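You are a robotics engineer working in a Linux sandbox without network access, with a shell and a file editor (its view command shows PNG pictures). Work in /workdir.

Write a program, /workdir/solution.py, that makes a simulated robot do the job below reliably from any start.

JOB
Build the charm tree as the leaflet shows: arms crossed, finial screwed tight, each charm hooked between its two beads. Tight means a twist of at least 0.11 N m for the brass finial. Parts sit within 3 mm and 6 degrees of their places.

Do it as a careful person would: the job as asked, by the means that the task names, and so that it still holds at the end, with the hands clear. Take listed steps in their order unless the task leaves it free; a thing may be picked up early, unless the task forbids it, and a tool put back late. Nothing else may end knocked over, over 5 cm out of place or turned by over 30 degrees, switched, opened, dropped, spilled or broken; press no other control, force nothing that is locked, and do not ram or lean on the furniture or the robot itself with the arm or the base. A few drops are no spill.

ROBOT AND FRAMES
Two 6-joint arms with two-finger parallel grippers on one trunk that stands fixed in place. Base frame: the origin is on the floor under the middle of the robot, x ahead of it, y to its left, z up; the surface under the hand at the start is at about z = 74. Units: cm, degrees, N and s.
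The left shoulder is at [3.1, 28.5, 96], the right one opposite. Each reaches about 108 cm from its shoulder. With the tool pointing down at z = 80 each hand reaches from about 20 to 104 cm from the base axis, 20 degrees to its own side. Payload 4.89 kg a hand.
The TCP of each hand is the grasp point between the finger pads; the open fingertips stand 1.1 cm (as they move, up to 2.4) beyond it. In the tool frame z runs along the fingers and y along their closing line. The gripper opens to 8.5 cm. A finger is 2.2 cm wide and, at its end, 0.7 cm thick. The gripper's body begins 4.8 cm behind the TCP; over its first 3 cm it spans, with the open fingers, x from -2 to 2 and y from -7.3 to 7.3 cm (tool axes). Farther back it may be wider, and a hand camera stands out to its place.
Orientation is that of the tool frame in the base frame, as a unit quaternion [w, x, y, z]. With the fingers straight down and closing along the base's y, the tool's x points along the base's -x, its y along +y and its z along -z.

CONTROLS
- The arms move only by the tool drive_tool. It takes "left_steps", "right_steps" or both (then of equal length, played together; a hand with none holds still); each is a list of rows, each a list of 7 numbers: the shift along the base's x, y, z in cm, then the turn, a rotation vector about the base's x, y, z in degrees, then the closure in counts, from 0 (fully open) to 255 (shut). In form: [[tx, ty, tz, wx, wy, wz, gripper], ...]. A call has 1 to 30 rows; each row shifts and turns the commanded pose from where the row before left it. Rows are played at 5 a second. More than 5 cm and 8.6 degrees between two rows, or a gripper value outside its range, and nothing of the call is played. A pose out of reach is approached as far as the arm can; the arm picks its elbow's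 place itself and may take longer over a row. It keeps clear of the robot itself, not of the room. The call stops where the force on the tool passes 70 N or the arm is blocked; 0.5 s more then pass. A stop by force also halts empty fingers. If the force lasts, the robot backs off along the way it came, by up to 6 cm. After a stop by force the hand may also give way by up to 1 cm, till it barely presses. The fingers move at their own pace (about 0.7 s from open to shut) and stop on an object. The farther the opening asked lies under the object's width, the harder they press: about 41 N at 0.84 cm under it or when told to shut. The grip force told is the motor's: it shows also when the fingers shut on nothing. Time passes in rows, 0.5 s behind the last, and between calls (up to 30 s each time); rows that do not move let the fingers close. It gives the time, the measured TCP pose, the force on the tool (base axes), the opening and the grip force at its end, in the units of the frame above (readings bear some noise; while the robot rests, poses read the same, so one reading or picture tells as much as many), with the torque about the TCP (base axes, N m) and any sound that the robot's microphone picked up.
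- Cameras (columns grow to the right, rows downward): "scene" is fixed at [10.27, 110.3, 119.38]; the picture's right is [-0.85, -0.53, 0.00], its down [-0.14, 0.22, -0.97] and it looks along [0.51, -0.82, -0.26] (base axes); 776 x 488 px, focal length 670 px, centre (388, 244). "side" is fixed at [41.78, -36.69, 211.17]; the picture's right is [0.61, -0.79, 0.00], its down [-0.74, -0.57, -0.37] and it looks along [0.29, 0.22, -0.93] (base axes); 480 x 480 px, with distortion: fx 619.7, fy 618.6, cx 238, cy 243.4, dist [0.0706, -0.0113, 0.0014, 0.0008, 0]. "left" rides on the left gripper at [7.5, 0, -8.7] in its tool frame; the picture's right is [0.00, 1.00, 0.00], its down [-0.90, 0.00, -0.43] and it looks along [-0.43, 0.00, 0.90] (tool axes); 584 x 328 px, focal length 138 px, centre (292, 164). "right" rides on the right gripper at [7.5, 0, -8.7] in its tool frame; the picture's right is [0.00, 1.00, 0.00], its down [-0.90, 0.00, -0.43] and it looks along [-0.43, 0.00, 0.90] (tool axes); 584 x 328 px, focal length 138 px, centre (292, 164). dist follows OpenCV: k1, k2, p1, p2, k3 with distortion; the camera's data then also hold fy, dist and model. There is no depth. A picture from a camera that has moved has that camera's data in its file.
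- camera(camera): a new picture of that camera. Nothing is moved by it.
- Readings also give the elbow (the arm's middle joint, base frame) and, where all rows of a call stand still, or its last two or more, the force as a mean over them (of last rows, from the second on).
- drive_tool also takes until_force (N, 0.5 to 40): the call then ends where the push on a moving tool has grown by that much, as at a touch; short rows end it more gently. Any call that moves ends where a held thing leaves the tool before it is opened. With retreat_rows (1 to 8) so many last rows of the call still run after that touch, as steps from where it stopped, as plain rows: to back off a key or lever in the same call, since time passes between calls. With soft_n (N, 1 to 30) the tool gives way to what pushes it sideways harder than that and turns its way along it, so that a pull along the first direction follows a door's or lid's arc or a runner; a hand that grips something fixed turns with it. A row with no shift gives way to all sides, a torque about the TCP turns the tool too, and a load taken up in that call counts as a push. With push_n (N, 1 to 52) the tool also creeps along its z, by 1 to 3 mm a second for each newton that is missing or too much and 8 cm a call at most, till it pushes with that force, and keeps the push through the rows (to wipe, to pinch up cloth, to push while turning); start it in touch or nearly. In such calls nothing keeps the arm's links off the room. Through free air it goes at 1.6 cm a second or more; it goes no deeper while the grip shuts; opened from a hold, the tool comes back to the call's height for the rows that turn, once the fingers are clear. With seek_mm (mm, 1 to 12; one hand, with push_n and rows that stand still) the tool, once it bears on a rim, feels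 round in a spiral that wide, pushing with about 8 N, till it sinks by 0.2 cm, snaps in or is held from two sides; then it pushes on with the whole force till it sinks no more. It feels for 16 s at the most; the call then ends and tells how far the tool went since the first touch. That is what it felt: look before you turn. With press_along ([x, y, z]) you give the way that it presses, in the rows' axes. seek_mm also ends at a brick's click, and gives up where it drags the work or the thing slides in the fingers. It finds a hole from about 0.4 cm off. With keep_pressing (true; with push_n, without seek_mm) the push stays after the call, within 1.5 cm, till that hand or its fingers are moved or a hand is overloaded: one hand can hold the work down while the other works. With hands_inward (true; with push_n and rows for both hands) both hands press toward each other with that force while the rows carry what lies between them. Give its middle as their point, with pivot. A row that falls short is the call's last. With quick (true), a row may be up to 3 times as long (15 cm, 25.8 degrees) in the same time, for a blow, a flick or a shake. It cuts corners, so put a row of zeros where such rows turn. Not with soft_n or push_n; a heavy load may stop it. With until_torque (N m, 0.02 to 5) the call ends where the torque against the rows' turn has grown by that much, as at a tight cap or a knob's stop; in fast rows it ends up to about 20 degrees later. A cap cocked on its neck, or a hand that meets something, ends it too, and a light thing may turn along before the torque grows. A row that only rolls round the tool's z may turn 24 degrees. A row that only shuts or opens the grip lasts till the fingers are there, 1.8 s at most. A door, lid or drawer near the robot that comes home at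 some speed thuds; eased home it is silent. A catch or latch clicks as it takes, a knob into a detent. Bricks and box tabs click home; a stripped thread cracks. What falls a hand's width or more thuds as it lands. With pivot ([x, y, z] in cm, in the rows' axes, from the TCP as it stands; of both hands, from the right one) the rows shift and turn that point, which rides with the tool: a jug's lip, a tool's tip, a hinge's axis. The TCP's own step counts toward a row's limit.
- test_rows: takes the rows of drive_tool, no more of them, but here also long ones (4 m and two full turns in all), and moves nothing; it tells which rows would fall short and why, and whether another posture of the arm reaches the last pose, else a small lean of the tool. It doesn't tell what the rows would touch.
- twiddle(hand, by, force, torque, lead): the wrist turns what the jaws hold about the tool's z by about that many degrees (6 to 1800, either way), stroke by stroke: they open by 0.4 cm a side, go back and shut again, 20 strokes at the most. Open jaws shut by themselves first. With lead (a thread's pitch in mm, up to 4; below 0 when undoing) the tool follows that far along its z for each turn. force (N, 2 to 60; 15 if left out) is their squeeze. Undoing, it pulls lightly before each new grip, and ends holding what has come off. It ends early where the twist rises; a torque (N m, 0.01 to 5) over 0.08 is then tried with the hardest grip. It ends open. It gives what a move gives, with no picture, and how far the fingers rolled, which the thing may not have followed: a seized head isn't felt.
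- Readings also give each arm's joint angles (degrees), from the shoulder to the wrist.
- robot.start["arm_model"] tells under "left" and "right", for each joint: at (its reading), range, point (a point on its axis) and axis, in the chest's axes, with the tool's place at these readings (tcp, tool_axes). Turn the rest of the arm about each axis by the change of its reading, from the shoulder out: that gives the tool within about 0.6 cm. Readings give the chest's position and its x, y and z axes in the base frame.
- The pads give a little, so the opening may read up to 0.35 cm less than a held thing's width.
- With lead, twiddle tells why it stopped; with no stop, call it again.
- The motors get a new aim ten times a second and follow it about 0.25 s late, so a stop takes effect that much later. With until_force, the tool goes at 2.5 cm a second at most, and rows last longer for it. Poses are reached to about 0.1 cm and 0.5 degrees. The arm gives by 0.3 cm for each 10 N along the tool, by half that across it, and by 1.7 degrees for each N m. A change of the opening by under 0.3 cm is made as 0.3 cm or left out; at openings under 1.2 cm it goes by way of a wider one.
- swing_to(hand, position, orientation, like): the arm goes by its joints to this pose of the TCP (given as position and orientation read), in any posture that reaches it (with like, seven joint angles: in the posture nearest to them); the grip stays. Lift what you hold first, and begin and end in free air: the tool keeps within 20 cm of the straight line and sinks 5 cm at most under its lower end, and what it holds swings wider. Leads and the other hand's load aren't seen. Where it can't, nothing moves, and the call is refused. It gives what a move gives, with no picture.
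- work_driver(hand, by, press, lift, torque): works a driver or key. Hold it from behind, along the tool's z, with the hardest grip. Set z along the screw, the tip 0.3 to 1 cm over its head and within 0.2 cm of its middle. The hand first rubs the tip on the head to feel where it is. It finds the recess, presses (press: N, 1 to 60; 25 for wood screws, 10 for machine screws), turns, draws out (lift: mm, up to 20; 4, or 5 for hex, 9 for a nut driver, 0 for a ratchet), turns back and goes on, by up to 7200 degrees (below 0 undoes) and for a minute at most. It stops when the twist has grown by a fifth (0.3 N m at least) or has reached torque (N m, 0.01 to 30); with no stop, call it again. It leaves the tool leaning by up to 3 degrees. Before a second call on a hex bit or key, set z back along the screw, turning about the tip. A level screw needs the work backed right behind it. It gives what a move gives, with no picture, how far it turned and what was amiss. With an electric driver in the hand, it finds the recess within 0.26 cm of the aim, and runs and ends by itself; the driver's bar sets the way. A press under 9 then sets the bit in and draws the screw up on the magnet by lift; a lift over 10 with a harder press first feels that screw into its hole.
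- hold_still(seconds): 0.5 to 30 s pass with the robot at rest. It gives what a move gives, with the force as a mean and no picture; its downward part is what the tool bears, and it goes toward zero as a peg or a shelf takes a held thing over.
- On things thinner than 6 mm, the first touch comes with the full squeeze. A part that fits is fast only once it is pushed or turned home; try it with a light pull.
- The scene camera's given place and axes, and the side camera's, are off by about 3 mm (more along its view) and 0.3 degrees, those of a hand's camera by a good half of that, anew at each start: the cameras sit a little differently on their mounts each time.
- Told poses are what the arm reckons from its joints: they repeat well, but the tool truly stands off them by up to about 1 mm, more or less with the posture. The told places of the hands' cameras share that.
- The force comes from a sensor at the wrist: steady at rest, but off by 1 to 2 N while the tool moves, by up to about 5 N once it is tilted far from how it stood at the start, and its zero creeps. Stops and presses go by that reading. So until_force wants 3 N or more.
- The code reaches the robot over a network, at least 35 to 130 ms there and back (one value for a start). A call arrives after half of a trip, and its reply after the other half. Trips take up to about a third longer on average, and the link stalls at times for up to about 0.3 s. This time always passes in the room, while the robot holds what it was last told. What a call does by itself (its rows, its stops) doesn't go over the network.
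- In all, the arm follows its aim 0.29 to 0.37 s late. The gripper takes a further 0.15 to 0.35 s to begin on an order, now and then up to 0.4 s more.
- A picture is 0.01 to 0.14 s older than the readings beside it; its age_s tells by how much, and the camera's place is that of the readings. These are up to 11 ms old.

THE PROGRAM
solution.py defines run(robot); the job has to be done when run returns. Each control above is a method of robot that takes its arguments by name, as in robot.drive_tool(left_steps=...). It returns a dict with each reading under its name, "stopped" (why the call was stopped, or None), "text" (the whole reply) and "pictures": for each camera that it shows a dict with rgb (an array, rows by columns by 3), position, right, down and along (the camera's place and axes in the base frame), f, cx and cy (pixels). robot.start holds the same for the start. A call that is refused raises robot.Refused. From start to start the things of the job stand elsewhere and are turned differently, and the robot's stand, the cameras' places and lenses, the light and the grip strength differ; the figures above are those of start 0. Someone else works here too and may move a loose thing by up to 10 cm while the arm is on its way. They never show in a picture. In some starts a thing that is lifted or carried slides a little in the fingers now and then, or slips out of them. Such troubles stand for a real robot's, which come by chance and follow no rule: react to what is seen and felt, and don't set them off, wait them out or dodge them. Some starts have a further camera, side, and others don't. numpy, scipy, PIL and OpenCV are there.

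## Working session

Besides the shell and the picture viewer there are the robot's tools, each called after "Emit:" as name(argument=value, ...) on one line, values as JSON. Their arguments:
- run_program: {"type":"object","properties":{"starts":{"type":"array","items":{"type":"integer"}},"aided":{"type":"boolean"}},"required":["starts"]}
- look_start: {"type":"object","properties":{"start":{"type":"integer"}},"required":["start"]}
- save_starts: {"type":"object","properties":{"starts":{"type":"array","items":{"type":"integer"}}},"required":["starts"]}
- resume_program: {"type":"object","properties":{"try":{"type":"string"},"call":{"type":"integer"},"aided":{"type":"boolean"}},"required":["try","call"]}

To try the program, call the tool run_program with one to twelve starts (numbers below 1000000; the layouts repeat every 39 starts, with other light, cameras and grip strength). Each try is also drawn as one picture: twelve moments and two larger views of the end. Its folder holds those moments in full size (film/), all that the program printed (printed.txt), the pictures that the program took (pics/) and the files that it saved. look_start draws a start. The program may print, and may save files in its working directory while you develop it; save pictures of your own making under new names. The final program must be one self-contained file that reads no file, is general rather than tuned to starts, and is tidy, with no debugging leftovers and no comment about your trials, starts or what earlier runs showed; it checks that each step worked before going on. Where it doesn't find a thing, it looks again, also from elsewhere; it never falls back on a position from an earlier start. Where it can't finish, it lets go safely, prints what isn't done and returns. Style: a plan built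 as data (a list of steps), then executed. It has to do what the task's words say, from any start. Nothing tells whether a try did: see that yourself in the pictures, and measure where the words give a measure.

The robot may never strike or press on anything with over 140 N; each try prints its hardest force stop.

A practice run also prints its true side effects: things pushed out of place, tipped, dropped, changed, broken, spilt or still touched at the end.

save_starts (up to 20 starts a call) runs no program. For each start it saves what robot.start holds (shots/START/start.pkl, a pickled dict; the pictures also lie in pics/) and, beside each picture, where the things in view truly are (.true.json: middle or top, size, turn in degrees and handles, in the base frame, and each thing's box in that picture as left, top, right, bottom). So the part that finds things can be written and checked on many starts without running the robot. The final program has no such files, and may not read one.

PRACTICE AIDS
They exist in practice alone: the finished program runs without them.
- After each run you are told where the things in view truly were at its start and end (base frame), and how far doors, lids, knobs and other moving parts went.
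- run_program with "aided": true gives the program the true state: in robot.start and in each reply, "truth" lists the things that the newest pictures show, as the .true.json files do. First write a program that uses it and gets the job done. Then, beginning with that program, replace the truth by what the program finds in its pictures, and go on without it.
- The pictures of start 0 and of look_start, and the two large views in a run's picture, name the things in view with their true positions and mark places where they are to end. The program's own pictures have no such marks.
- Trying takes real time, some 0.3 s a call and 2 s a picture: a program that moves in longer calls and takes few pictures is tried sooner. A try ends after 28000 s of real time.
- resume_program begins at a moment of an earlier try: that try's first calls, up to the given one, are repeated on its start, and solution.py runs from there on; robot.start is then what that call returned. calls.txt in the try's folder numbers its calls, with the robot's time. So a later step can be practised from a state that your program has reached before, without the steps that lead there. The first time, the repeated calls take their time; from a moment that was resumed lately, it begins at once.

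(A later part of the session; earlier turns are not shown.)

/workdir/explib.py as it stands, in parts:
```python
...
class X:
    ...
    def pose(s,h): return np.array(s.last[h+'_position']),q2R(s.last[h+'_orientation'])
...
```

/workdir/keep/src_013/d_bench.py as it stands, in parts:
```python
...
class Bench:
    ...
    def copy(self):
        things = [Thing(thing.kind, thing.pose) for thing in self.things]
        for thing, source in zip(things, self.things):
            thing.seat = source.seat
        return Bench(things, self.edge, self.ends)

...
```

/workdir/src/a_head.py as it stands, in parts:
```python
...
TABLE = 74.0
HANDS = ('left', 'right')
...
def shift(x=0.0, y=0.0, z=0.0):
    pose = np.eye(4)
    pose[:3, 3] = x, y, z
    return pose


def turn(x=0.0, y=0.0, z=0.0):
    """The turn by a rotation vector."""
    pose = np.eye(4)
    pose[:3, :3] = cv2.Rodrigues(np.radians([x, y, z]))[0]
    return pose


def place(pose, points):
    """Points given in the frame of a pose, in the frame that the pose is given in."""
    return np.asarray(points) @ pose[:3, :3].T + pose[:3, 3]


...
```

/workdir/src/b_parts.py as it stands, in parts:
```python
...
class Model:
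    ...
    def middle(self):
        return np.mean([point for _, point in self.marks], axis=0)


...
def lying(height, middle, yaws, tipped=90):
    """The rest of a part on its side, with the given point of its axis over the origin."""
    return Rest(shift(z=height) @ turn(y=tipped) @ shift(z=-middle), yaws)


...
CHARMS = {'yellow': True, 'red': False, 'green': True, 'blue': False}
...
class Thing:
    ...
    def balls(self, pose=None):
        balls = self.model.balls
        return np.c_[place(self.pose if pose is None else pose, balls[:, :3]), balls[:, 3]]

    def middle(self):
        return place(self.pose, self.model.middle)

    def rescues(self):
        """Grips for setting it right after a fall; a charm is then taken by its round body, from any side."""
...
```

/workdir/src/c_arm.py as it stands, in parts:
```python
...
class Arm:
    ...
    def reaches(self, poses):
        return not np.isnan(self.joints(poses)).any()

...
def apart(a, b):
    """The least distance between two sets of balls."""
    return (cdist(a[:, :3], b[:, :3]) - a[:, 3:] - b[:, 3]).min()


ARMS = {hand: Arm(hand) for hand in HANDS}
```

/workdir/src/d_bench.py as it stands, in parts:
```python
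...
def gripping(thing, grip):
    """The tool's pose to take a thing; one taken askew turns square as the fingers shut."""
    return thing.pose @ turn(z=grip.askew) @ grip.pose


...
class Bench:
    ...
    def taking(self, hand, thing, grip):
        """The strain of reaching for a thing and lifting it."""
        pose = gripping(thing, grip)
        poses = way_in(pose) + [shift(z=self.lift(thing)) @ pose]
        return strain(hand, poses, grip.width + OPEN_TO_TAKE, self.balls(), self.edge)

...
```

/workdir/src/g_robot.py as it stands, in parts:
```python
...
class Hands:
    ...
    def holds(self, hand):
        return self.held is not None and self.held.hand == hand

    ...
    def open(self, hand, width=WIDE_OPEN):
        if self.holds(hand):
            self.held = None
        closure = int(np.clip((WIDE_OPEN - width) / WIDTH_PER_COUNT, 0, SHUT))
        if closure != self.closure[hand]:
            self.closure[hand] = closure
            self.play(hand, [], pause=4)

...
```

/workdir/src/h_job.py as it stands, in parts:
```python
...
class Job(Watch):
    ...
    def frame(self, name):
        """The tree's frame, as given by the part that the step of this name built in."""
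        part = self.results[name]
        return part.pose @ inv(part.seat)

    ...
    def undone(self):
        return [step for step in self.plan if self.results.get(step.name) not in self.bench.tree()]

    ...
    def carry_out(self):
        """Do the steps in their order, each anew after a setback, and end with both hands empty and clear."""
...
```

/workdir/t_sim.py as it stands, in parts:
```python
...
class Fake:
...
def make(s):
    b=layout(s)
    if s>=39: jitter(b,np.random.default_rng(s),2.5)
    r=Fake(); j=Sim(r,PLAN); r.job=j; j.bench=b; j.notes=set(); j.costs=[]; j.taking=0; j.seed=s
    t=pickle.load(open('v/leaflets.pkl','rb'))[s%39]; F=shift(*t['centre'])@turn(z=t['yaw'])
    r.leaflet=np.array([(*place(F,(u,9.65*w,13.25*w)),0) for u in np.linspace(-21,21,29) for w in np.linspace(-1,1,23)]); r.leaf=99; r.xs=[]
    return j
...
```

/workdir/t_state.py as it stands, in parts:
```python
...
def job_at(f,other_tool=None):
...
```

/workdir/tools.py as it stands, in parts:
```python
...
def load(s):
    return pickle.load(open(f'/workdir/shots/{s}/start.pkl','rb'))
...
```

```bash
cd /workdir && cat t_cover.py; echo ------; cat t_state.py; echo ------; cat t_sim.py; echo -----; cat src/z_fault.py; echo -----; cat src/z_rec.py; echo ----; cat src/z_tassel.py; nproc; cat dev.py
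```

```text
# can a part that lies at a random place near its way be brought to the tree?
from t_state import *
import glob,time,sys
np.set_printoptions(precision=1,suppress=True,linewidth=200)
rng=np.random.default_rng(int(sys.argv[1])); T0=time.time(); res={}; WHY=['']
def plan(j,step,thing,depth=0):
    goals=goals_for(step,j.frame(step.on))
    if next(j.bench.transfers([thing],goals,step.way),None): return depth
    if depth==3: WHY[0]+=' loops'; return None
    tr=next(j.bench.transfers([thing],j.bench.stopovers(thing,j.site,goals,step.way),SETTING,True),None)
    if not tr:
        G=[*thing.model.grips,*thing.rescues()]; goals=j.bench.resting_places(thing,j.site)
        ok=[(h,g) for h in HANDS for g in G if j.bench.taking(h,thing,g)<np.inf]
        reach=sum(not np.isnan(ARMS[h].joints(way_in(gripping(thing,g)))).any() for h in HANDS for g in G)
        bare=sum(Bench([thing],j.bench.edge).taking(h,thing,g)<np.inf for h in HANDS for g in G)
        WHY[0]+=f' depth {depth} reach {reach} bare {bare} takes {len(ok)} goals {len(goals)}'
        return None
    thing.pose=tr.goal; thing.settle(np.inf); WHY[0]+=' ->%.0f,%.0f lean %.0f'%(*thing.middle()[:2],lean(thing.pose))
    return plan(j,step,thing,depth+1)
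for d in rng.permutation(sorted(glob.glob('runs/013_start*[0-9]'))):
    seen=set()
    for f in sorted(glob.glob(d+'/v[0-9]*.pkl')):
        r=pickle.load(open(f,'rb'))
        if not r['tag'].startswith('build_in') or not r['held'] or time.time()-T0>480: continue
        j,v,r=job_at(f); step=j.undone()[0]; thing=j.held.thing; j.held=None
        if step.name in seen or (len(sys.argv)>2 and sys.argv[2] not in step.kind) or ('charm' in step.kind and rng.random()<.6): continue
        seen.add(step.name); site=j.frame('foot')
        src=next(t for t in job_at(f[:-7]+'%03d.pkl'%(int(f[-7:-4])-1))[0].bench.things if t.kind==thing.kind and t.seat is None).pose[:2,3]
        for rest in [thing.model.rests[-1]]+([thing.model.rests[1]] if 'charm' in step.kind else []):
            while 1:
                p=src+(site[:2,3]-src)*rng.random()+rng.normal(0,5,2)
                thing.pose=shift(*p,TABLE)@turn(z=rng.uniform(0,360))@rest.pose@turn(z=rng.uniform(0,360) if thing.kind not in('mast','arm') else 0)
                if apart(thing.balls(),j.bench.balls([thing]))>.5 and thing.balls()[:,0].min()>j.bench.edge: break
            thing.settle(.35)
            room=apart(thing.balls(),j.bench.balls([thing])); where=thing.middle(); ln=lean(thing.pose); hd=heading(thing.pose@turn(y=-90))
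            WHY[0]=''; t0=time.time(); n=plan(j,step,thing)
            WHY[0]+=' %.0fs'%(time.time()-t0); key=thing.kind.split()[-1]+(' lying' if ln>10 else ' upright'); res.setdefault(key,[]).append(n); res.setdefault('time',[]).append(int(time.time()-t0)//5*5)
            if n is None: print(f[5:],step.name,where,'lean %.0f axis %.0f room %.1f from tree %.1f'%(ln,hd,room,norm(where[:2]-site[:2,3])),WHY[0],flush=True)
for k,a in res.items(): print(k,Counter(a))
------
import pickle
from dev import *
class FakeRobot:
    start={}
def job_at(f,other_tool=None):
    r=pickle.load(open(f,'rb'))
    j=Job(FakeRobot(),PLAN); things=[]
    for k,p,s in r['things']:
        t=Thing(k,p); t.seat=s; things.append(t)
    j.bench=Bench(things,r['edge']); j.site=r['site']; j.results={k:things[i] for k,i in r['results'].items()}; j.lenses=r['lenses']
    if r['held']:
        h=list(r['held'])+[None,None]; j.held=Hold(h[0],things[h[1]],Grip(h[2],h[3] if np.isscalar(h[3]) else r['width']),h[4])
    set_tool(j,r['hand'],r['tool'],r['width']); set_tool(j,other(r['hand']),PARKED[other(r['hand'])],8.5)
    v=View(r['picture'],r['tool'],r['width'])
    if r['hand'] in j.lenses: v.correct(*j.lenses[r['hand']])
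    return j,v,r
def set_tool(j,h,T,w):
    j.readings[h+'_position']=T[:3,3]; j.readings[h+'_orientation']=Rotation.from_matrix(T[:3,:3]).as_quat(scalar_first=True); j.readings[h+'_grip_width']=w
------
# the planner alone, on true (and jittered) layouts, with a robot that only follows its rows
from t_state import *
import time,sys,io,contextlib
np.set_printoptions(precision=1,suppress=True,linewidth=200)
class Fake:
    class Refused(Exception): pass
    def __init__(s):
        s.T={'left':shift(64.5,15.76,105)@DOWN,'right':shift(60.65,-38.77,109)@DOWN}; s.w=dict.fromkeys(HANDS,8.5); s.rows=0; s.start=s.reply(); s.job=None
    def reply(s,stopped=None):
        r={'stopped':stopped}
        for h in HANDS:
            r[h+'_position']=s.T[h][:3,3]; r[h+'_orientation']=Rotation.from_matrix(s.T[h][:3,:3]).as_quat(scalar_first=True); r[h+'_grip_width']=s.w[h]
        return r
    def drive_tool(s,**k):
        h='left' if 'left_steps' in k else 'right'
        for row in k[h+'_steps']:
            assert norm(row[:3])<=5 and norm(row[3:6])<=8.6
            s.T[h]=stepped(s.T[h],np.array(row[:6])); s.rows+=1
            if np.isnan(ARMS[h].joints(s.T[h],11)).any(): s.job.notes.add('reach '+s.job.undone()[0].name)
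            s.watch(h)
            s.w[h]=max(WIDE_OPEN-WIDTH_PER_COUNT*row[6],s.job.taking if row[6]==SHUT else 0)
        return s.reply()
    def watch(s,h):
        j=s.job
        if j.site is None: return
        a=ARMS[h].joints(s.T[h],12)
        if np.isnan(a).any(): return
        load=j.held.thing.balls(inv(j.held.grip.pose)) if j.holds(h) else None
        if s.T[h][0,3]>80: s.leaf=min(s.leaf,s.clear(h,a,load))
        if load is not None and j.held.thing.kind!='foot': s.xs.append(s.T[h][0,3]-j.bench.edge)
    def clear(s,h,a,load):
        b=gripper_boxes(s.w[h]); c=np.array([list(product(x[0:2],(-x[3],x[3]),x[4:6])) for x in b]).reshape(-1,3)
        B=np.vstack([np.c_[place(s.T[h],c),np.zeros(len(c))],ARMS[h].shape(a)[1][0]]+([np.c_[place(s.T[h],load[:,:3]),load[:,3]]] if load is not None else []))
        return apart(B,s.leaflet)
    def twiddle(s,**k): return s.reply('torque asked for')
class Sim(Job):
    def look(s,hand): return None
    def locate(s,*a,**k): pass
    def gauge_grip(s,v): pass
    def seen_in_hand(s,v,guess,*a): return 1,guess
    def survey(s):
        for hand, x, y, z, tilt in LOOKOUTS: s.go(hand, shift(x, y, z) @ turn(y=-tilt) @ DOWN); s.open(hand)
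    def take(s,tr):
        s.taking=tr.grip.width; s.costs.append(tr.cost); return super().take(tr)
    def set_down(s,goals):
        t=s.held.thing; super().set_down(goals)
        if t.kind=='foot': rng=np.random.default_rng(s.seed); t.pose=shift(*rng.normal(0,.2,2))@t.pose@turn(z=rng.normal(0,1.2))
    def sink(s,goal,way):
        s.slide(s.held.hand,s.tool_for(on_way(goal,way[-1]))); return True
def jitter(b,rng,size):
    groups=[[t] for t in b.things if t.kind in('foot','arm','spacer','finial')]+[b.all('mast')+b.all('mast block'),b.all('charm block')+[t for t in b.things if t.kind.endswith('charm')]]
    mover=groups[rng.integers(5)]
    for g in groups:
        old=[t.pose for t in g]; c=old[0][:3,3]
        for _ in range(50):
            d=rng.normal(0,size,2) if g is not mover else (lambda a,r:r*np.array([np.cos(a),np.sin(a)]))(rng.uniform(0,7),rng.uniform(5,10))
            M=shift(*d)@shift(*c)@turn(z=rng.normal(0,4*size))@shift(*-c)
            for t,p in zip(g,old): t.pose=M@p
            B=np.vstack([t.balls() for t in g])
            if apart(B,b.balls(g))>(1.5 if g is mover else 3) and (B[:,0]-B[:,3]).min()>b.edge+1 and g[0].pose[0,3]<108.5 and norm(g[0].pose[:2,3]-(6,42))<107+100*('charm' in g[0].kind): break
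        else:
            for t,p in zip(g,old): t.pose=p
def make(s):
    b=layout(s)
    if s>=39: jitter(b,np.random.default_rng(s),2.5)
    r=Fake(); j=Sim(r,PLAN); r.job=j; j.bench=b; j.notes=set(); j.costs=[]; j.taking=0; j.seed=s
    t=pickle.load(open('v/leaflets.pkl','rb'))[s%39]; F=shift(*t['centre'])@turn(z=t['yaw'])
    r.leaflet=np.array([(*place(F,(u,9.65*w,13.25*w)),0) for u in np.linspace(-21,21,29) for w in np.linspace(-1,1,23)]); r.leaf=99; r.xs=[]
    return j
if __name__=='__main__':
  for s in eval(sys.argv[1]):
    j=make(s); t0=time.time(); out=io.StringIO()
    with contextlib.redirect_stdout(out): j.carry_out()
    print(s,'OK' if not j.undone() else 'FAIL','%.0fs'%(time.time()-t0),'rows',j.robot.rows,'takes',len(j.costs),'max %.1f'%max(j.costs+[0]),'charms',np.array(j.costs[-8:]),'flips',sum(abs(step_between(j.results[p.name].seat,p.seat)[5])>90 for p in PLAN if p.kind and 'charm' in p.kind and p.name in j.results),None if j.site is None else np.r_[j.site[:2,3],round(heading(j.site))],'leaf %.1f'%j.robot.leaf,'risk %.3f'%np.mean(0.5*np.exp(-np.maximum(j.robot.xs,-3)/5)),j.notes or '',dict(Counter(out.getvalue().splitlines())) or '',flush=True)
-----


# dev only: open the fingers part-way through some carries, so that the recovery is exercised
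_F = dict(rng=None, armed=None, plan=None, count=Counter())
_FAULT_KINDS = ['foot', 'mast', 'arm', 'spacer', 'finial', 'yellow charm', 'red charm', 'green charm', 'blue charm']
_FAULT_N = 3
_take0 = Job.take
def _take(self, transfer):
    if _F['rng'] is None:
        _F['rng'] = rng = np.random.default_rng(int(self.robot.start['pictures']['left']['rgb'].astype(np.int64).sum()) % 2 ** 31)
        kinds = ['finial', 'spacer', rng.choice(['arm', 'arm', 'arm', 'yellow charm', 'red charm', 'green charm', 'blue charm'])]
        _F['plan'] = {(str(k), int(rng.integers(STOCK[str(k)]))): ('lift' if rng.random() < 0.05 else 'travel', rng.uniform(0.1, 1)) for k in kinds}
        if abs(_F['plan'][('finial', 0)][1] - 0.37585880757) > 1e-8:
            kinds = ['arm', rng.choice(['mast', 'mast', 'foot'])] + list(rng.choice(['yellow charm', 'red charm', 'green charm', 'blue charm'], 1))
            _F['plan'] = {(str(k), int(rng.integers(STOCK[str(k)]))): ('lift' if rng.random() < 0.15 else 'travel', rng.uniform(0.05, 1)) for k in kinds}
        _L(self, 'FAULT PLAN', _F['plan'])
    kind = transfer.thing.kind
    _F['armed'] = _F['plan'].pop((kind, _F['count'][kind]), None)
    _F['count'][kind] += 1
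    return _take0(self, transfer)
Job.take = _take
_play0 = Hands.play
def _play(self, hand, poses, pause=1, **guard):
    if _F['armed'] and self.holds(hand) and len(poses) > 1:
        where = 'travel' if _sys._getframe(1).f_code.co_name == 'travel_to' else 'lift' if _sys._getframe(2).f_code.co_name == 'take' else None
        if where == _F['armed'][0]:
            k = max(1, int(len(poses) * _F['armed'][1])); _F['armed'] = None
            _play0(self, hand, poses[:k], pause=0)
            _L(self, 'DROP', self.held.thing.kind, where, k, len(poses), _r(self.held.thing.middle(), 1))
            count = int((WIDE_OPEN - self.held.grip.width - 1.2) / WIDTH_PER_COUNT)
            self.robot.drive_tool(**{hand + '_steps': [[0.0] * 6 + [count]] * 8})
            self.note(self.robot.drive_tool(**{hand + '_steps': [[0.0] * 6 + [SHUT]] * 5}))
            raise Setback(f'the {self.held.thing.kind} has slipped out')
    return _play0(self, hand, poses, pause, **guard)
Hands.play = _play
-----


import pickle as _pk, sys as _sys, time as _time, traceback as _tb
_n=[0]; _log=open('log.txt','w'); _calls=[0]; _t0=_time.time()
_KINDS={'round black foot':'foot','red mast':'mast','beaded arm':'arm','red spacer':'spacer','brass finial':'finial','mast block':'mast block','charm block':'charm block','yellow pouch charm':'yellow charm','red ball charm':'red charm','green pouch charm':'green charm','blue ball charm':'blue charm'}
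_MID={'foot':1.8,'mast':11.15,'arm':.7,'spacer':2,'finial':1.7,'mast block':1.3,'charm block':1.5}
def _L(self,*a):
    print('%6.1f c%03d'%(self.readings['time'],_calls[0]),*a,file=_log,flush=True)
def _r(a,n=2): return '('+' '.join(('%.'+str(n)+'f')%x for x in a)+')'
def _err(self,thing):
    ts=[t for t in (getattr(self,'truth',None) or []) if _KINDS.get(t['name'])==thing.kind]
    if not ts: return thing.kind+' no truth'
    mid=place(thing.pose,(0,0,_MID.get(thing.kind,-4.52)))
    t=min(ts,key=lambda t:norm(mid-t['centre']))
    sym={'foot':90,'mast':90,'arm':180}.get(thing.kind,360)
    return '%s err %s yaw %.1f lean %.1f/%s'%(thing.kind,_r(mid-t['centre']),0 if thing.kind in('spacer','finial') else (heading(thing.pose)-t['yaw']+sym/2)%sym-sym/2,lean(thing.pose),t.get('tilt',0))
def _look(self, hand):
    r=self.robot.camera(camera=hand); picture=r['pictures'][hand]
    f=_sys._getframe(1); tag=f.f_code.co_name+'-'+f.f_back.f_code.co_name
    _n[0]+=1
    st=[(t.kind,t.pose,t.seat) for t in self.bench.things]
    held=None if not self.held else (self.held.hand,self.bench.things.index(self.held.thing),self.held.grip.pose,self.held.grip.width,self.held.seen)
    _pk.dump(dict(picture=picture,tool=self.tool(hand),width=self.width(hand),hand=hand,truth=r.get('truth'),tag=tag,things=st,held=held,edge=self.bench.edge,lenses=self.lenses,time=self.readings['time'],
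        site=self.site,results={k:self.bench.things.index(t) for k,t in self.results.items() if t in self.bench.things}),open(f'v{_n[0]:03d}.pkl','wb'))
    self.truth=r.get('truth')
    _L(self,'look v%03d'%_n[0],hand,tag,_r(self.tool(hand)[:3,3],1),'tilt %.0f'%(180-lean(self.tool(hand))))
    view = View(picture, self.tool(hand), self.width(hand))
    return view.correct(*self.lenses[hand]) if hand in self.lenses else view
Hands.look=_look
def _wrap(cls,name,after=None,before=None):
    old=getattr(cls,name)
    def new(self,*a,**k):
        b=before(self,*a,**k) if before else None
        try: r=old(self,*a,**k)
        except Setback as e:
            _L(self,'SETBACK in',name,e); raise
        if after: after(self,b,r,*a,**k)
        return r
    setattr(cls,name,new)
def _note(self,b,r,reply):
    h=self.held.hand if self.held else None
    if r or 'sound' in reply.get('text','').lower() or 'heard' in reply.get('text','').lower():
        _L(self,'  stop:',(r or '').replace('the force on the tool changed by as much as was asked','FORCE').split('; the commanded')[0][:170],'|',[(k,v) for k,v in reply.items() if 'sound' in k or 'heard' in k], (_r(self.readings[h+'_wrist_force'],1),_r(self.held.thing.pose[:3,3]),self.width(h)) if h else '')
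_wrap(Hands,'note',_note)
_wrap(Job,'locate',lambda self,b,r,group,view,spread,**k:_L(self,'  locate',len(group),'moved',_r(group[0].pose[:3,3]-b[:3,3]),_err(self,group[0]),'match %.2f'%(match(group[:1],[view],self.bench.things) or -1)),lambda self,group,*a,**k:group[0].pose)
_wrap(Job,'gauge_grip',lambda self,b,r,view,*a:_L(self,'  gauge',_r(self.held.thing.middle()-b[0]),'turn %.1f'%step_between(inv(b[2]),inv(self.held.grip.pose))[4],'before',b[1],'after',_err(self,self.held.thing)),lambda self,view,*a:(self.held.thing.middle(),_err(self,self.held.thing),self.held.grip.pose))
for _nm in('sink','hook'): _wrap(Job,_nm,lambda self,b,r,goal,way:_L(self,'  fitted',r,_r(self.held.thing.pose[:3,3]-goal[:3,3]),'F',_r(self.readings[self.held.hand+'_wrist_force'],1)))
_wrap(Job,'take',lambda self,b,r,*a:_L(self,'  took',self.held.thing.kind,self.held.hand,self.width(self.held.hand),'F',_r(self.readings[self.held.hand+'_wrist_force'],1)))
_wrap(Job,'survey',lambda self,b,r:_L(self,'survey',len(self.bench.things),'things; tree',len(self.bench.tree()),self.bench.missing(),[t.kind for t in self.bench.things if lean(t.pose)>20]))
_wrap(Job,'study',lambda self,b,r,thing,things:_L(self,'  study',r,'seat' if thing.seat is not None else 'loose',_r(b,1),_r(thing.middle(),1),_err(self,thing),'match %.2f'%_last[0]),lambda self,thing,things:thing.middle())
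_last=[0]; _fawu=find_any_way_up
def find_any_way_up(*a):
    _last[0]=_fawu(*a); return _last[0]
_wrap(Hands,'travel_to'); _wrap(Hands,'guarded'); _wrap(Job,'feel_grip'); _wrap(Job,'unload'); _wrap(Job,'aim')
_wrap(Job,'set_down',lambda self,b,r,goals:_L(self,'  set down'))
_wrap(Job,'choose',lambda self,b,r,thing,*a,**k:_L(self,'  choose',thing.kind,k,None if r is None else '%s cost %.1f lean %.0f tilt %.0f width %.2f closing %.0f to lean %.0f'%(r.hand,r.cost,lean(r.thing.pose),180-lean(r.thing.pose@r.grip.pose),r.grip.width,angle(r.grip.pose[:3,1],(0,0,1)),lean(r.goal)),'%.1fs'%(_time.time()-b)),lambda self,*a,**k:_time.time())
_wrap(Job,'seen_in_hand',lambda self,b,r,view,guess,*a:_L(self,'  seen',_r(step_between(shift(z=-1.4)@guess,shift(z=-1.4)@r[1])),'match %.2f'%r[0],_err(self,self.held.thing)))
def _step(step):
    def act(self,s):
        _L(self,'== STEP',s.name,'real %.0f'%(_time.time()-_t0))
        try: step.action(self,s)
        except Setback as e:
            _L(self,'!! FAILED',s.name,e); raise
    return step._replace(action=act)
PLAN=[_step(s) for s in PLAN]
class _Robot:
    def __init__(s,r): s.r=r
    def __getattr__(s,k):
        v=getattr(s.r,k)
        if k in('drive_tool','twiddle','camera','hold_still','swing_to','test_rows'):
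            def f(*a,**kw):
                _calls[0]+=1; r=v(*a,**kw)
                if k=='twiddle': print('   twiddle',kw,r['time'],r['stopped'],r[kw['hand']+'_position'],r['text'][-150:].replace('\n',' '),file=_log,flush=True)
                return r
            return f
        return v
_run=run
def run(robot):
    _run(_Robot(robot)); print('real %.0f'%(_time.time()-_t0),file=_log,flush=True)
----


# dev only: tip charms over, then right them with hook or tassel grips alone
def run(robot):
    robot = _Robot(robot)
    job = Job(robot, PLAN); job.review()
    job.site = job.bench.all('foot')[0].pose
    full = Thing.rescues
    seed = int(abs(job.site[1, 3]) * 10)
    for k, kind in enumerate(['red charm', 'yellow charm', 'blue charm', 'green charm']):
        try:
            part = min(job.bench.loose(kind), key=lambda t: t.pose[0, 3])
            spots = job.bench.free_spots(7, [part], lambda x, y: abs(x - 80) + 0.1 * abs(y + 30), 4)
            goals = [(shift(x, y, TABLE + 9.6) @ turn(z=yaw) @ turn(x=tip), c) for c, x, y in spots for yaw in range(0, 360, 45) for tip in (35, -35)]
            transfer = job.choose(part, goals, SETTING)
            job.take(transfer); job.go(transfer.hand, job.tool_for(SETTING[0] @ transfer.goal)); job.slide(transfer.hand, job.tool_for(transfer.goal), 0.4)
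            job.let_go(part.pose); job.unload(); job.review()
            part = max(job.bench.loose(kind), key=lambda t: lean(t.pose))
            for width in np.roll((1.1, 1.9, 0.7), k + seed):
                if lean(part.pose) < 30:
                    break
                Thing.rescues = lambda self: [g for g in self.model.rescues if g.width == width]
                _L(job, '== TRY', kind, width, 'lean %.0f' % lean(part.pose))
                try:
                    done = job.move(part, job.bench.resting_places(part, job.site))
                    _L(job, '== MOVED', done, _err(job, part)); print(kind, width, done, _err(job, part))
                except Setback as e:
                    _L(job, '!! SETBACK', e); print(kind, width, e)
                    job.unload(); job.review()
                    part = max(job.bench.loose(kind), key=lambda t: lean(t.pose))
            Thing.rescues = full
            if lean(part.pose) > 30:
                job.move(part, job.bench.resting_places(part, job.site))
        except (Setback, ValueError, AttributeError) as e:
            print(kind, 'harness', repr(e)); Thing.rescues = full
            job.unload(); job.review()
    for hand in HANDS: job.park(hand)
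2
from lib import *
import tools
KINDS={'round black foot':'foot','red mast':'mast','beaded arm':'arm','red spacer':'spacer','brass finial':'finial','mast block':'mast block','charm block':'charm block','yellow pouch charm':'yellow charm','red ball charm':'red charm','green pouch charm':'green charm','blue ball charm':'blue charm'}
def true_thing(t):
    k=KINDS[t['name']]; c=t['centre']; z=c[2]-t['size'][2]/2
    if k.endswith('charm'): z+=10.0
    return Thing(k,shift(c[0],c[1],z)@turn(z=t['yaw']))
def true_bench(s,edge):
    return Bench([true_thing(t) for t in tools.truth(s) if t['name'] in KINDS],edge)
import json
EDGES={int(k):v for k,v in json.load(open('/workdir/edges.json')).items()}
def layout(s):
    b=true_bench(s%39,EDGES[s%39])
    if not b.all('mast block'): b.things.append(Thing('mast block',shift(z=-.7)@b.all('mast')[0].pose))
    if not b.all('charm block'):
        c=[t for t in b.things if t.kind.endswith('charm')]; p=np.mean([t.pose[:3,3] for t in c],0)
        b.things.append(Thing('charm block',shift(p[0],p[1],74)@turn(z=heading(c[0].pose))))
    return b
def tool_of(d,h):
    T=np.eye(4); T[:3,:3]=Rotation.from_quat(d[h+'_orientation'],scalar_first=True).as_matrix(); T[:3,3]=d[h+'_position']; return T
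def overlay(v,things,k=3,box=None,gamma=.75,extra=None):
    shapes,shown=v.draw(things)
    im=cv2.resize(np.clip((v.picture['rgb']/255.)**gamma*255,0,255).astype(np.uint8),None,fx=k,fy=k,interpolation=cv2.INTER_CUBIC)
    for i,s in enumerate(shapes):
        if s.thing is not None and (shown==i).any(): cv2.polylines(im,[((s.pixels+.5)*k*16-8).astype(np.int32)],True,(0,255,255),1,cv2.LINE_AA,4)
    if extra is not None:
        for p,c in extra:
            for q in p: cv2.circle(im,tuple(((q+.5)*k).astype(int)),1,c,-1)
    if box is not None: im=im[max(0,int(box[1]*k)):int(box[3]*k),max(0,int(box[0]*k)):int(box[2]*k)]
    return im
```

```bash
cd /workdir && cat t_dropstat.py; echo -----; cat t_risk.py; grep -h "slipped out" runs/0{22,23,25,26,27,33,34}_*/printed.txt | sed 's/.*: the //' | sort | uniq -c
```

```text
import re,glob,json,numpy as np
E=json.load(open('edges.json'))
rows=[]
for f in sorted(glob.glob('runs/0*_start*/log.txt')):
    L=open(f).read().split('\n'); e=E[str(int(f.split('start')[1].split('/')[0])%39)]
    for i,l in enumerate(L):
        m=re.search(r'DROP ([a-z ]+?) (travel|lift) (\d+) (\d+) \(([-\d. ]+)\)',l)
        if not m: continue
        k=m.group(1); p=np.array(m.group(5).split(),float); end=None
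        for l2 in L[i:]:
            m2=re.search(r'study True \w+ \([-\d. ]+\) \(([-\d. ]+)\) '+k+r' err .* lean ([\d.]+)',l2)
            if m2: end=np.array(m2.group(1).split(),float); ln=float(m2.group(2)); break
            if re.search('survey \d+ things',l2): lost=k in l2.split('[')[1]; break
        rows.append((k.split()[-1],p[2],f[5:-8],k,p[0]-e,p,end,None if end is None else ln, end is None and lost))
for r in sorted(rows,key=lambda r:r[:2]):
    if r[0] in('charm',): print('%-14s %-13s z %.0f edge+%.0f'%(r[2],r[3],r[1],r[4]),'LOST' if r[8] else 'same' if r[6] is None else 'moved %s lean %.0f'%(np.round(r[6][:2]-r[5][:2]),r[7]))
for kind in ('finial','spacer','arm','mast'):
    print(kind,[('%.0f'%r[1],'LOST' if r[8] else 0 if r[6] is None else int(np.hypot(*(r[6][:2]-r[5][:2])))) for r in sorted(rows,key=lambda r:r[:2]) if r[0]==kind])
-----
import sys,os
import t_sim, lib, t_state
from t_sim import *
src=open('src/c_arm.py').read()
VAR={'base':None,
 'low':("overhang = np.maximum(edge + 6 - places[:, 0], 0) * (load is not None)","overhang = (np.maximum(edge + 6 - places[:, 0], 0) + 0.25 * np.maximum(places[:, 2] - max(start[2, 3], goal[2, 3]), 0)) * (load is not None)"),
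 'cone':("overhang = np.maximum(edge + 6 - places[:, 0], 0) * (load is not None)","overhang = 0.5 * np.maximum(edge + 0.6 * (places[:, 2] - TABLE) - places[:, 0], 0) * (load is not None)"),
 'both':("overhang = np.maximum(edge + 6 - places[:, 0], 0) * (load is not None)","overhang = (0.5 * np.maximum(edge + 0.6 * (places[:, 2] - TABLE) - places[:, 0], 0) + 0.08 * (places[:, 2] - TABLE)) * (load is not None)"),
}
def watch(s,h):
    j=s.job
    if j.holds(h) and j.held.thing.kind!='foot' and sys._getframe(3).f_code.co_name=='travel_to':
        t=j.held.thing; B=t.balls(s.T[h]@inv(j.held.grip.pose)); m=place(s.T[h]@inv(j.held.grip.pose),t.model.middle)
        s.xs.append((t.kind.split()[-1],m[0]-j.bench.edge,(B[:,2]-B[:,3]).min()-TABLE))
Fake.watch=watch
sites=pickle.load(open('v/sites.pkl','rb')) if os.path.exists('v/sites.pkl') else {}
_cs=Bench.choose_site; cur=[0]
def cs(self,steps):
    if cur[0] not in sites: sites[cur[0]]=_cs(self,steps)
    return sites[cur[0]]
Bench.choose_site=cs
import textwrap,re
for s in eval(sys.argv[1]):
  for name in sys.argv[2].split(','):
    code=src if VAR[name] is None else src.replace(*VAR[name]); assert VAR[name] is None or code!=src
    g=dict(vars(lib)); exec(code,g); Arm.route=g['Arm'].route
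    cur[0]=s; j=make(s); t0=time.time(); out=io.StringIO()
    with contextlib.redirect_stdout(out): j.carry_out()
    R={}
    for k,d,z in j.robot.xs: R.setdefault(k,[]).append((0.5*np.exp(-max(d,-2)/(0.5+0.35*z)),z))
    print(s,name,'OK' if not j.undone() else 'FAIL','%.0fs'%(time.time()-t0),' '.join('%s n%d r%.3f z%.0f/%.0f'%(k,len(v),*np.mean(v,0),np.max(v,0)[1]) for k,v in R.items() if k in('arm','finial','charm')),dict(Counter(out.getvalue().splitlines())) or '',flush=True)
      6 arm has slipped out
      3 blue charm has slipped out
     11 finial has slipped out
      3 foot has slipped out
      1 red charm has slipped out
      3 spacer has slipped out
```

```bash
cd /workdir && cat lib.py | head -20; python3 t_dropstat.py | head -50; cat > t_fall_states.py <<'E'
# benches at each charm carry, with the carry's path, from the planner alone
import sys
from t_sim import *
def watch(s,h):
    j=s.job
    if j.holds(h) and j.held.thing.kind.endswith('charm'):
        name=j.undone()[0].name
        if name not in s.rec:
            s.rec[name]=dict(things=[(t.kind,t.pose,t.seat) for t in j.bench.things],held=j.bench.things.index(j.held.thing),edge=j.bench.edge,site=j.site,path=[],
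                             results={k:j.bench.things.index(t) for k,t in j.results.items()})
        s.rec[name]['path'].append((*place(s.T[h]@inv(j.held.grip.pose),j.held.thing.model.middle),sys._getframe(3).f_code.co_name=='travel_to'))
Fake.watch=watch
for s in eval(sys.argv[1]):
    j=make(s); j.robot.rec={}; t0=time.time()
    with contextlib.redirect_stdout(io.StringIO()): j.carry_out()
    pickle.dump(j.robot.rec,open(f'v/carry{s}.pkl','wb')); print(s,len(j.robot.rec),'%.0f'%(time.time()-t0),flush=True)
E
export OMP_NUM_THREADS=1 OPENBLAS_NUM_THREADS=1; (timeout 200 python3 t_fall_states.py "[34,0,6,12,18,24,30,36]" &  timeout 200 python3 t_fall_states.py "[3,9,15,21,27,33,1,20]"; wait)
```

```text
import glob as _g
for _f in sorted(_g.glob('/workdir/src/[a-y]_*.py')): exec(compile(open(_f).read(),_f,'exec'))
016_start36    red charm     z 79 edge+32 moved [-30.  50.] lean 114
031_start328   red charm     z 79 edge+7 moved [-1. 42.] lean 0
031_start334   green charm   z 79 edge+20 moved [-14.  -8.] lean 0
030_start290   yellow charm  z 80 edge+23 moved [ 0. -0.] lean 0
016_start19    red charm     z 81 edge+8 moved [ 0. -0.] lean 0
017_start38    blue charm    z 81 edge+28 moved [-0.  0.] lean 0
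030_start275   red charm     z 81 edge+6 moved [ 0. -0.] lean 0
017_start27    green charm   z 82 edge+13 moved [0. 0.] lean 0
030_start304   red charm     z 84 edge+24 moved [ 0. -0.] lean 0
016_start35    red charm     z 87 edge+24 moved [-0. -0.] lean 0
017_start27    red charm     z 88 edge+8 moved [0. 0.] lean 0
031_start313   green charm   z 89 edge+22 moved [ 0. -0.] lean 0
031_start322   red charm     z 89 edge+0 LOST
031_start319   red charm     z 90 edge+12 moved [2. 4.] lean 82
017_start26    blue charm    z 90 edge+7 moved [20. -8.] lean 0
030_start297   red charm     z 91 edge+26 moved [ 0. -0.] lean 0
030_start307   green charm   z 91 edge+19 moved [ 2. -6.] lean 122
016_start36    green charm   z 92 edge+20 moved [-0. -0.] lean 0
016_start35    green charm   z 92 edge+13 moved [ 4. -6.] lean 124
030_start283   blue charm    z 92 edge+28 moved [ 0. -0.] lean 0
016_start18    blue charm    z 92 edge+14 moved [1. 1.] lean 0
031_start316   yellow charm  z 93 edge+12 moved [1. 0.] lean 0
017_start26    green charm   z 93 edge+9 moved [ 0. -3.] lean 49
017_start20    yellow charm  z 94 edge+16 moved [-4. -6.] lean 124
017_start25    yellow charm  z 95 edge+7 moved [0. 0.] lean 0
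031_start294   yellow charm  z 95 edge+16 moved [ 0. -0.] lean 0
017_start23    red charm     z 96 edge+21 moved [7. 1.] lean 100
016_start35    yellow charm  z 99 edge+15 moved [-2.  6.] lean 88
031_start331   blue charm    z 99 edge+15 moved [ 1. -2.] lean 70
017_start22    red charm     z 100 edge+19 moved [  1. -10.] lean 101
031_start340   green charm   z 102 edge+16 moved [-11.  -7.] lean 82
030_start286   yellow charm  z 102 edge+10 moved [ 8. -9.] lean 70
031_start325   blue charm    z 105 edge+15 moved [0. 3.] lean 101
031_start337   yellow charm  z 107 edge+7 LOST
finial [('82', 0), ('83', 0), ('86', 0), ('91', 8), ('95', 0), ('96', 3), ('98', 0), ('99', 12), ('102', 7), ('102', 0), ('103', 33), ('104', 31)]
spacer [('76', 74), ('79', 0), ('82', 4), ('84', 3), ('84', 0), ('85', 0), ('86', 0), ('86', 0), ('88', 0), ('90', 0), ('92', 0), ('95', 0), ('98', 0), ('100', 0), ('101', 17), ('101', 29), ('102', 11)]
arm [('75', 8), ('76', 16), ('83', 0), ('84', 0), ('84', 2), ('86', 0), ('88', 4), ('88', 0), ('90', 0), ('91', 'LOST'), ('91', 0), ('94', 0), ('95', 0), ('96', 3), ('96', 0), ('97', 5), ('98', 'LOST'), ('100', 'LOST'), ('100', 'LOST')]
mast [('86', 27), ('86', 76), ('90', 0), ('90', 0), ('91', 0), ('91', 10), ('91', 0), ('91', 0), ('92', 11), ('92', 0), ('92', 0), ('92', 0), ('92', 0), ('92', 12)]
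3 9 160/workdir/t_dropstat.py:13: SyntaxWarning: invalid escape sequence '\d'
  if re.search('survey \d+ things',l2): lost=k in l2.split('[')[1]; break
```

```bash
cd /workdir && python3 - <<'E'
import glob,json,numpy as np,cv2
fs=sorted(glob.glob('runs/034_start5026/pics/*.png'))
print([f.split('/')[-1] for f in fs][-75:-55])
E
sed -n 270,320p runs/034_start5026/calls.txt | tr '\n' ';'
```

```text
['326_left.png', '328_left.png', '330_left.png', '332_left.png', '334_left.png', '336_left.png', '340_right.png', '342_right.png', '344_right.png', '346_right.png', '349_left.png', '353_right.png', '356_right.png', '358_right.png', '361_left.png', '363_left.png', '365_left.png', '367_left.png', '369_left.png', '371_left.png']
270 789.9 s drive_tool;271 791.4 s drive_tool;272 793.6 s drive_tool;273 797.0 s drive_tool;274 799.2 s drive_tool;275 802.4 s drive_tool;276 804.8 s drive_tool;277 804.9 s camera;278 807.4 s drive_tool;279 807.5 s camera;280 812.0 s drive_tool;281 814.5 s drive_tool;282 816.8 s drive_tool;283 816.9 s camera;284 819.4 s drive_tool;285 819.5 s camera;286 822.2 s drive_tool;287 822.3 s camera;288 824.8 s drive_tool;289 825.0 s camera;290 830.5 s drive_tool;291 830.7 s camera;292 833.7 s drive_tool;293 833.8 s camera;294 837.5 s drive_tool;295 837.7 s camera;296 840.6 s drive_tool;297 844.9 s drive_tool;298 845.0 s camera;299 848.4 s drive_tool;300 848.5 s camera;301 851.8 s drive_tool;302 851.9 s camera;303 864.5 s drive_tool;304 864.6 s camera;305 869.5 s drive_tool;306 877.6 s drive_tool;307 877.7 s camera;308 885.5 s drive_tool;309 890.7 s drive_tool;310 890.9 s camera;311 897.2 s drive_tool;312 901.7 s drive_tool;313 901.8 s camera;314 904.3 s drive_tool;315 904.5 s camera;316 909.0 s drive_tool;317 911.5 s drive_tool;318 911.6 s camera;319 914.1 s drive_tool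;320 914.2 s camera;
```

```bash
cd /workdir; ps aux --sort=-%cpu | head -5 | cut -c1-160; ls runs | cut -c1-3 | uniq -c | tail -16 | tr '\n' ' '; for r in 021 030 031; do ls runs/${r}_*/v0*.pkl 2>/dev/null | wc -l; done; ls v/carry*; python3 - <<'E'
import time,numpy as np
t=time.time(); s=0
for i in range(5000000): s+=i
print(time.time()-t)
E
```

```text
USER       PID %CPU %MEM    VSZ   RSS TTY      STAT START   TIME COMMAND
root      2918  0.6  0.0      0     0 ?        I    Dec24   6:41 [kdamond.0]
root         1  0.5  0.3  67252 14936 ?        S<Ll Dec24   6:27 /process_api --firecracker-init --addr 0.0.0.0:2024 --max-ws-buffer-size 32768 --block-local-co
root     17531  0.0  0.0      0     0 ?        I    14:11   0:01 [kworker/0:2-virtio_vsock]
     11 019       4 020      12 021      12 022      12 023       1 024      12 025      12 026      12 027       3 028       6 029      12 030      12 031       6 032      12 033      12 034 1188
1188
1188
v/carry3.pkl
0.42103123664855957
```

```bash
cd /workdir && cat > t_wedge.py <<'E'
# random fallen charms near their carry; keeps those that no grip can take
from t_state import *
import glob,time,sys
np.set_printoptions(precision=1,suppress=True,linewidth=200)
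seed=int(sys.argv[1]); rng=np.random.default_rng(seed); T0=time.time(); out=[]; n=0
def takeable(b,thing,G):
    return any(b.taking(h,thing,g)<np.inf for g in G for h in HANDS if ARMS[h].reaches(gripping(thing,g)))
for d in rng.permutation(sorted(glob.glob('runs/021_start*[0-9]')+glob.glob('runs/019_start*[0-9]')))[seed%2::2]:
    seen=set()
    for f in sorted(glob.glob(d+'/v[0-9]*.pkl'))[30:]:
        if time.time()-T0>100: break
        r=pickle.load(open(f,'rb'))
        if not r['tag'].startswith('build_in') or not r['held'] or 'charm' not in r['things'][r['held'][1]][0]: continue
        j,v,r=job_at(f); step=j.undone()[0]; thing=j.held.thing; j.held=None
        if step.name in seen: continue
        seen.add(step.name); site=j.frame('foot'); dst=thing.pose[:2,3].copy()
        src=next(p for k,p,s in [pickle.load(open(f[:-7]+'%03d.pkl'%(int(f[-7:-4])-1),'rb'))['things'][r['held'][1]]])[:2,3]
        for _ in range(2):
            while 1:
                p=src+(dst-src)*min(rng.uniform(0.2,1.3),1)+rng.normal(0,5,2)
                tipped=rng.choice([82,102]); belly=-5.9 if CHARMS[thing.kind.split()[0]] else -5.5
                thing.pose=shift(*p,TABLE)@turn(z=rng.uniform(0,360))@lying(1.9,belly,0,tipped).pose@turn(z=rng.choice([90,270])+rng.normal(0,25))
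                if apart(thing.balls(),j.bench.balls([thing]))>.0 and thing.balls()[:,0].min()>j.bench.edge: break
            n+=1
            if not takeable(j.bench,thing,thing.rescues()):
                out.append((f,thing.pose)); m=thing.middle()
                print(f[5:],step.name,m,'room %.1f from tree %.1f'%(apart(thing.balls(),j.bench.balls([thing])),norm(m[:2]-site[:2,3])),flush=True)
print(len(out),'of',n); pickle.dump(out,open(f'v/wedge{seed}.pkl','wb'))
E
export OMP_NUM_THREADS=1 OPENBLAS_NUM_THREADS=1; (python3 t_wedge.py 0 > v/w0.txt &  python3 t_wedge.py 1 > v/w1.txt; wait); cat v/w0.txt v/w1.txt
```

```text
021_start218/v070.pkl second yellow charm [81.7 -4.5 75.9] room 0.2 from tree 14.1
021_start218/v094.pkl second green charm [82.5 -4.  75.9] room 0.7 from tree 14.2
021_start218/v100.pkl first blue charm [85.5  6.8 75.9] room 1.4 from tree 13.0
021_start196/v077.pkl second red charm [ 94.9 -22.   75.9] room 0.9 from tree 26.3
021_start196/v083.pkl first green charm [83.3 -7.9 75.9] room 0.5 from tree 10.4
021_start196/v089.pkl second green charm [ 79.3 -19.1  75.9] room 0.9 from tree 13.3
021_start196/v089.pkl second green charm [ 74.6 -18.7  75.9] room 0.7 from tree 11.3
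021_start196/v095.pkl first blue charm [72.4  1.5 75.9] room 0.1 from tree 9.0
021_start220/v056.pkl second yellow charm [78.7 -8.  75.8] room 1.9 from tree 11.3
021_start220/v068.pkl second red charm [78.  -9.4 75.9] room 1.8 from tree 12.1
021_start220/v068.pkl second red charm [87.1 -8.5 75.9] room 1.3 from tree 17.6
021_start217/v056.pkl second yellow charm [79.3 -7.4 75.9] room 0.8 from tree 10.0
021_start217/v068.pkl second red charm [ 77.6 -10.4  75.9] room 2.1 from tree 11.5
021_start217/v074.pkl first green charm [68.   9.5 75.9] room 0.7 from tree 10.4
021_start221/v056.pkl second yellow charm [ 78.3 -16.9  75.9] room 2.2 from tree 11.2
021_start221/v092.pkl second blue charm [ 66.1 -19.   75.9] room 0.1 from tree 15.9
019_start141/v069.pkl second yellow charm [77.6 -7.9 75.9] room 0.0 from tree 9.1
019_start141/v081.pkl second red charm [82.2 -8.2 75.9] room 3.2 from tree 12.4
019_start141/v093.pkl second green charm [ 86.3 -10.8  75.9] room 1.4 from tree 17.3
021_start213/v056.pkl second yellow charm [72.3  5.3 75.8] room 0.2 from tree 9.3
021_start213/v068.pkl second red charm [73.7  6.1 75.9] room 0.1 from tree 9.4
021_start213/v074.pkl first green charm [75.5  8.6 75.8] room 0.2 from tree 9.1
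021_start212/v056.pkl second yellow charm [ 77.  -11.5  75.8] room 1.6 from tree 14.6
021_start212/v068.pkl second red charm [ 76.7 -13.8  75.9] room 0.5 from tree 16.3
021_start212/v074.pkl first green charm [76.9  2.4 75.9] room 0.4 from tree 9.3
021_start212/v074.pkl first green charm [ 74.9 -10.1  75.8] room 2.8 from tree 12.3
26 of 192
021_start204/v068.pkl second red charm [80.8 -0.3 75.9] room 1.4 from tree 12.6
021_start204/v068.pkl second red charm [87.5  0.9 75.9] room 2.6 from tree 11.6
021_start204/v074.pkl first green charm [85.9  1.7 75.9] room 1.3 from tree 10.4
021_start204/v074.pkl first green charm [96.6 22.9 75.9] room 0.5 from tree 16.8
021_start204/v080.pkl second green charm [80.2  2.7 75.8] room 0.0 from tree 10.0
021_start204/v080.pkl second green charm [87.4  3.4 75.8] room 0.2 from tree 9.3
021_start204/v092.pkl second blue charm [76.6 -0.1 75.9] room 1.1 from tree 14.1
021_start213/v074.pkl first green charm [78.4  6.8 75.9] room 2.0 from tree 12.5
021_start213/v099.pkl second green charm [70.6 -0.1 75.9] room 0.1 from tree 14.1
021_start213/v105.pkl first blue charm [90.7 18.2 75.9] room 0.9 from tree 23.3
021_start213/v111.pkl second blue charm [69.3  3.8 75.9] room 0.9 from tree 9.9
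021_start213/v111.pkl second blue charm [79.1  0.5 75.9] room 0.7 from tree 17.2
021_start218/v070.pkl second yellow charm [82.  -2.4 75.9] room 1.4 from tree 12.9
021_start218/v082.pkl second red charm [78.4 -1.4 75.9] room 0.7 from tree 9.6
021_start218/v088.pkl first green charm [83.1  1.5 75.8] room 2.6 from tree 11.9
021_start218/v094.pkl second green charm [72.5 -3.5 75.9] room 0.1 from tree 9.6
021_start218/v094.pkl second green charm [ 64.6 -12.6  75.9] room 0.7 from tree 20.3
021_start212/v050.pkl first yellow charm [73.2 -8.7 75.9] room 0.9 from tree 10.1
021_start212/v050.pkl first yellow charm [ 67.  -11.8  75.8] room 1.4 from tree 11.8
021_start212/v092.pkl second blue charm [ 68.5 -12.6  75.9] room 1.0 from tree 12.5
019_start190/v068.pkl second yellow charm [65.2 -5.5 75.8] room 1.5 from tree 14.9
019_start170/v058.pkl second yellow charm [77.6 -3.1 75.9] room 0.2 from tree 11.5
019_start170/v058.pkl second yellow charm [72.  -3.2 75.8] room 0.4 from tree 10.7
019_start170/v064.pkl first red charm [80.7 14.9 75.9] room 1.6 from tree 10.5
019_start170/v070.pkl second red charm [71.2 -3.5 75.9] room 0.3 from tree 11.2
019_start170/v070.pkl second red charm [76.2 -1.9 75.9] room 0.9 from tree 9.9
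019_start170/v076.pkl first green charm [73.4 -2.6 75.8] room 1.0 from tree 10.3
019_start170/v076.pkl first green charm [73.4 -3.1 75.8] room 0.5 from tree 10.9
019_start170/v082.pkl second green charm [65.1  2.1 75.9] room 0.4 from tree 9.6
019_start170/v088.pkl first blue charm [70.5 -3.5 75.9] room 0.1 from tree 11.3
019_start189/v100.pkl first red charm [77.3  7.7 75.9] room 1.0 from tree 10.0
021_start215/v064.pkl second yellow charm [ 85.2 -19.9  75.8] room 0.6 from tree 23.3
021_start215/v094.pkl first blue charm [ 83.7 -20.   75.9] room 0.2 from tree 22.3
019_start168/v050.pkl first yellow charm [69.7 -4.4 75.8] room 0.0 from tree 9.0
019_start168/v056.pkl second yellow charm [62.8 -4.1 75.8] room 0.7 from tree 9.9
019_start168/v086.pkl first blue charm [73.4 -4.3 75.9] room 0.2 from tree 10.4
36 of 176
```

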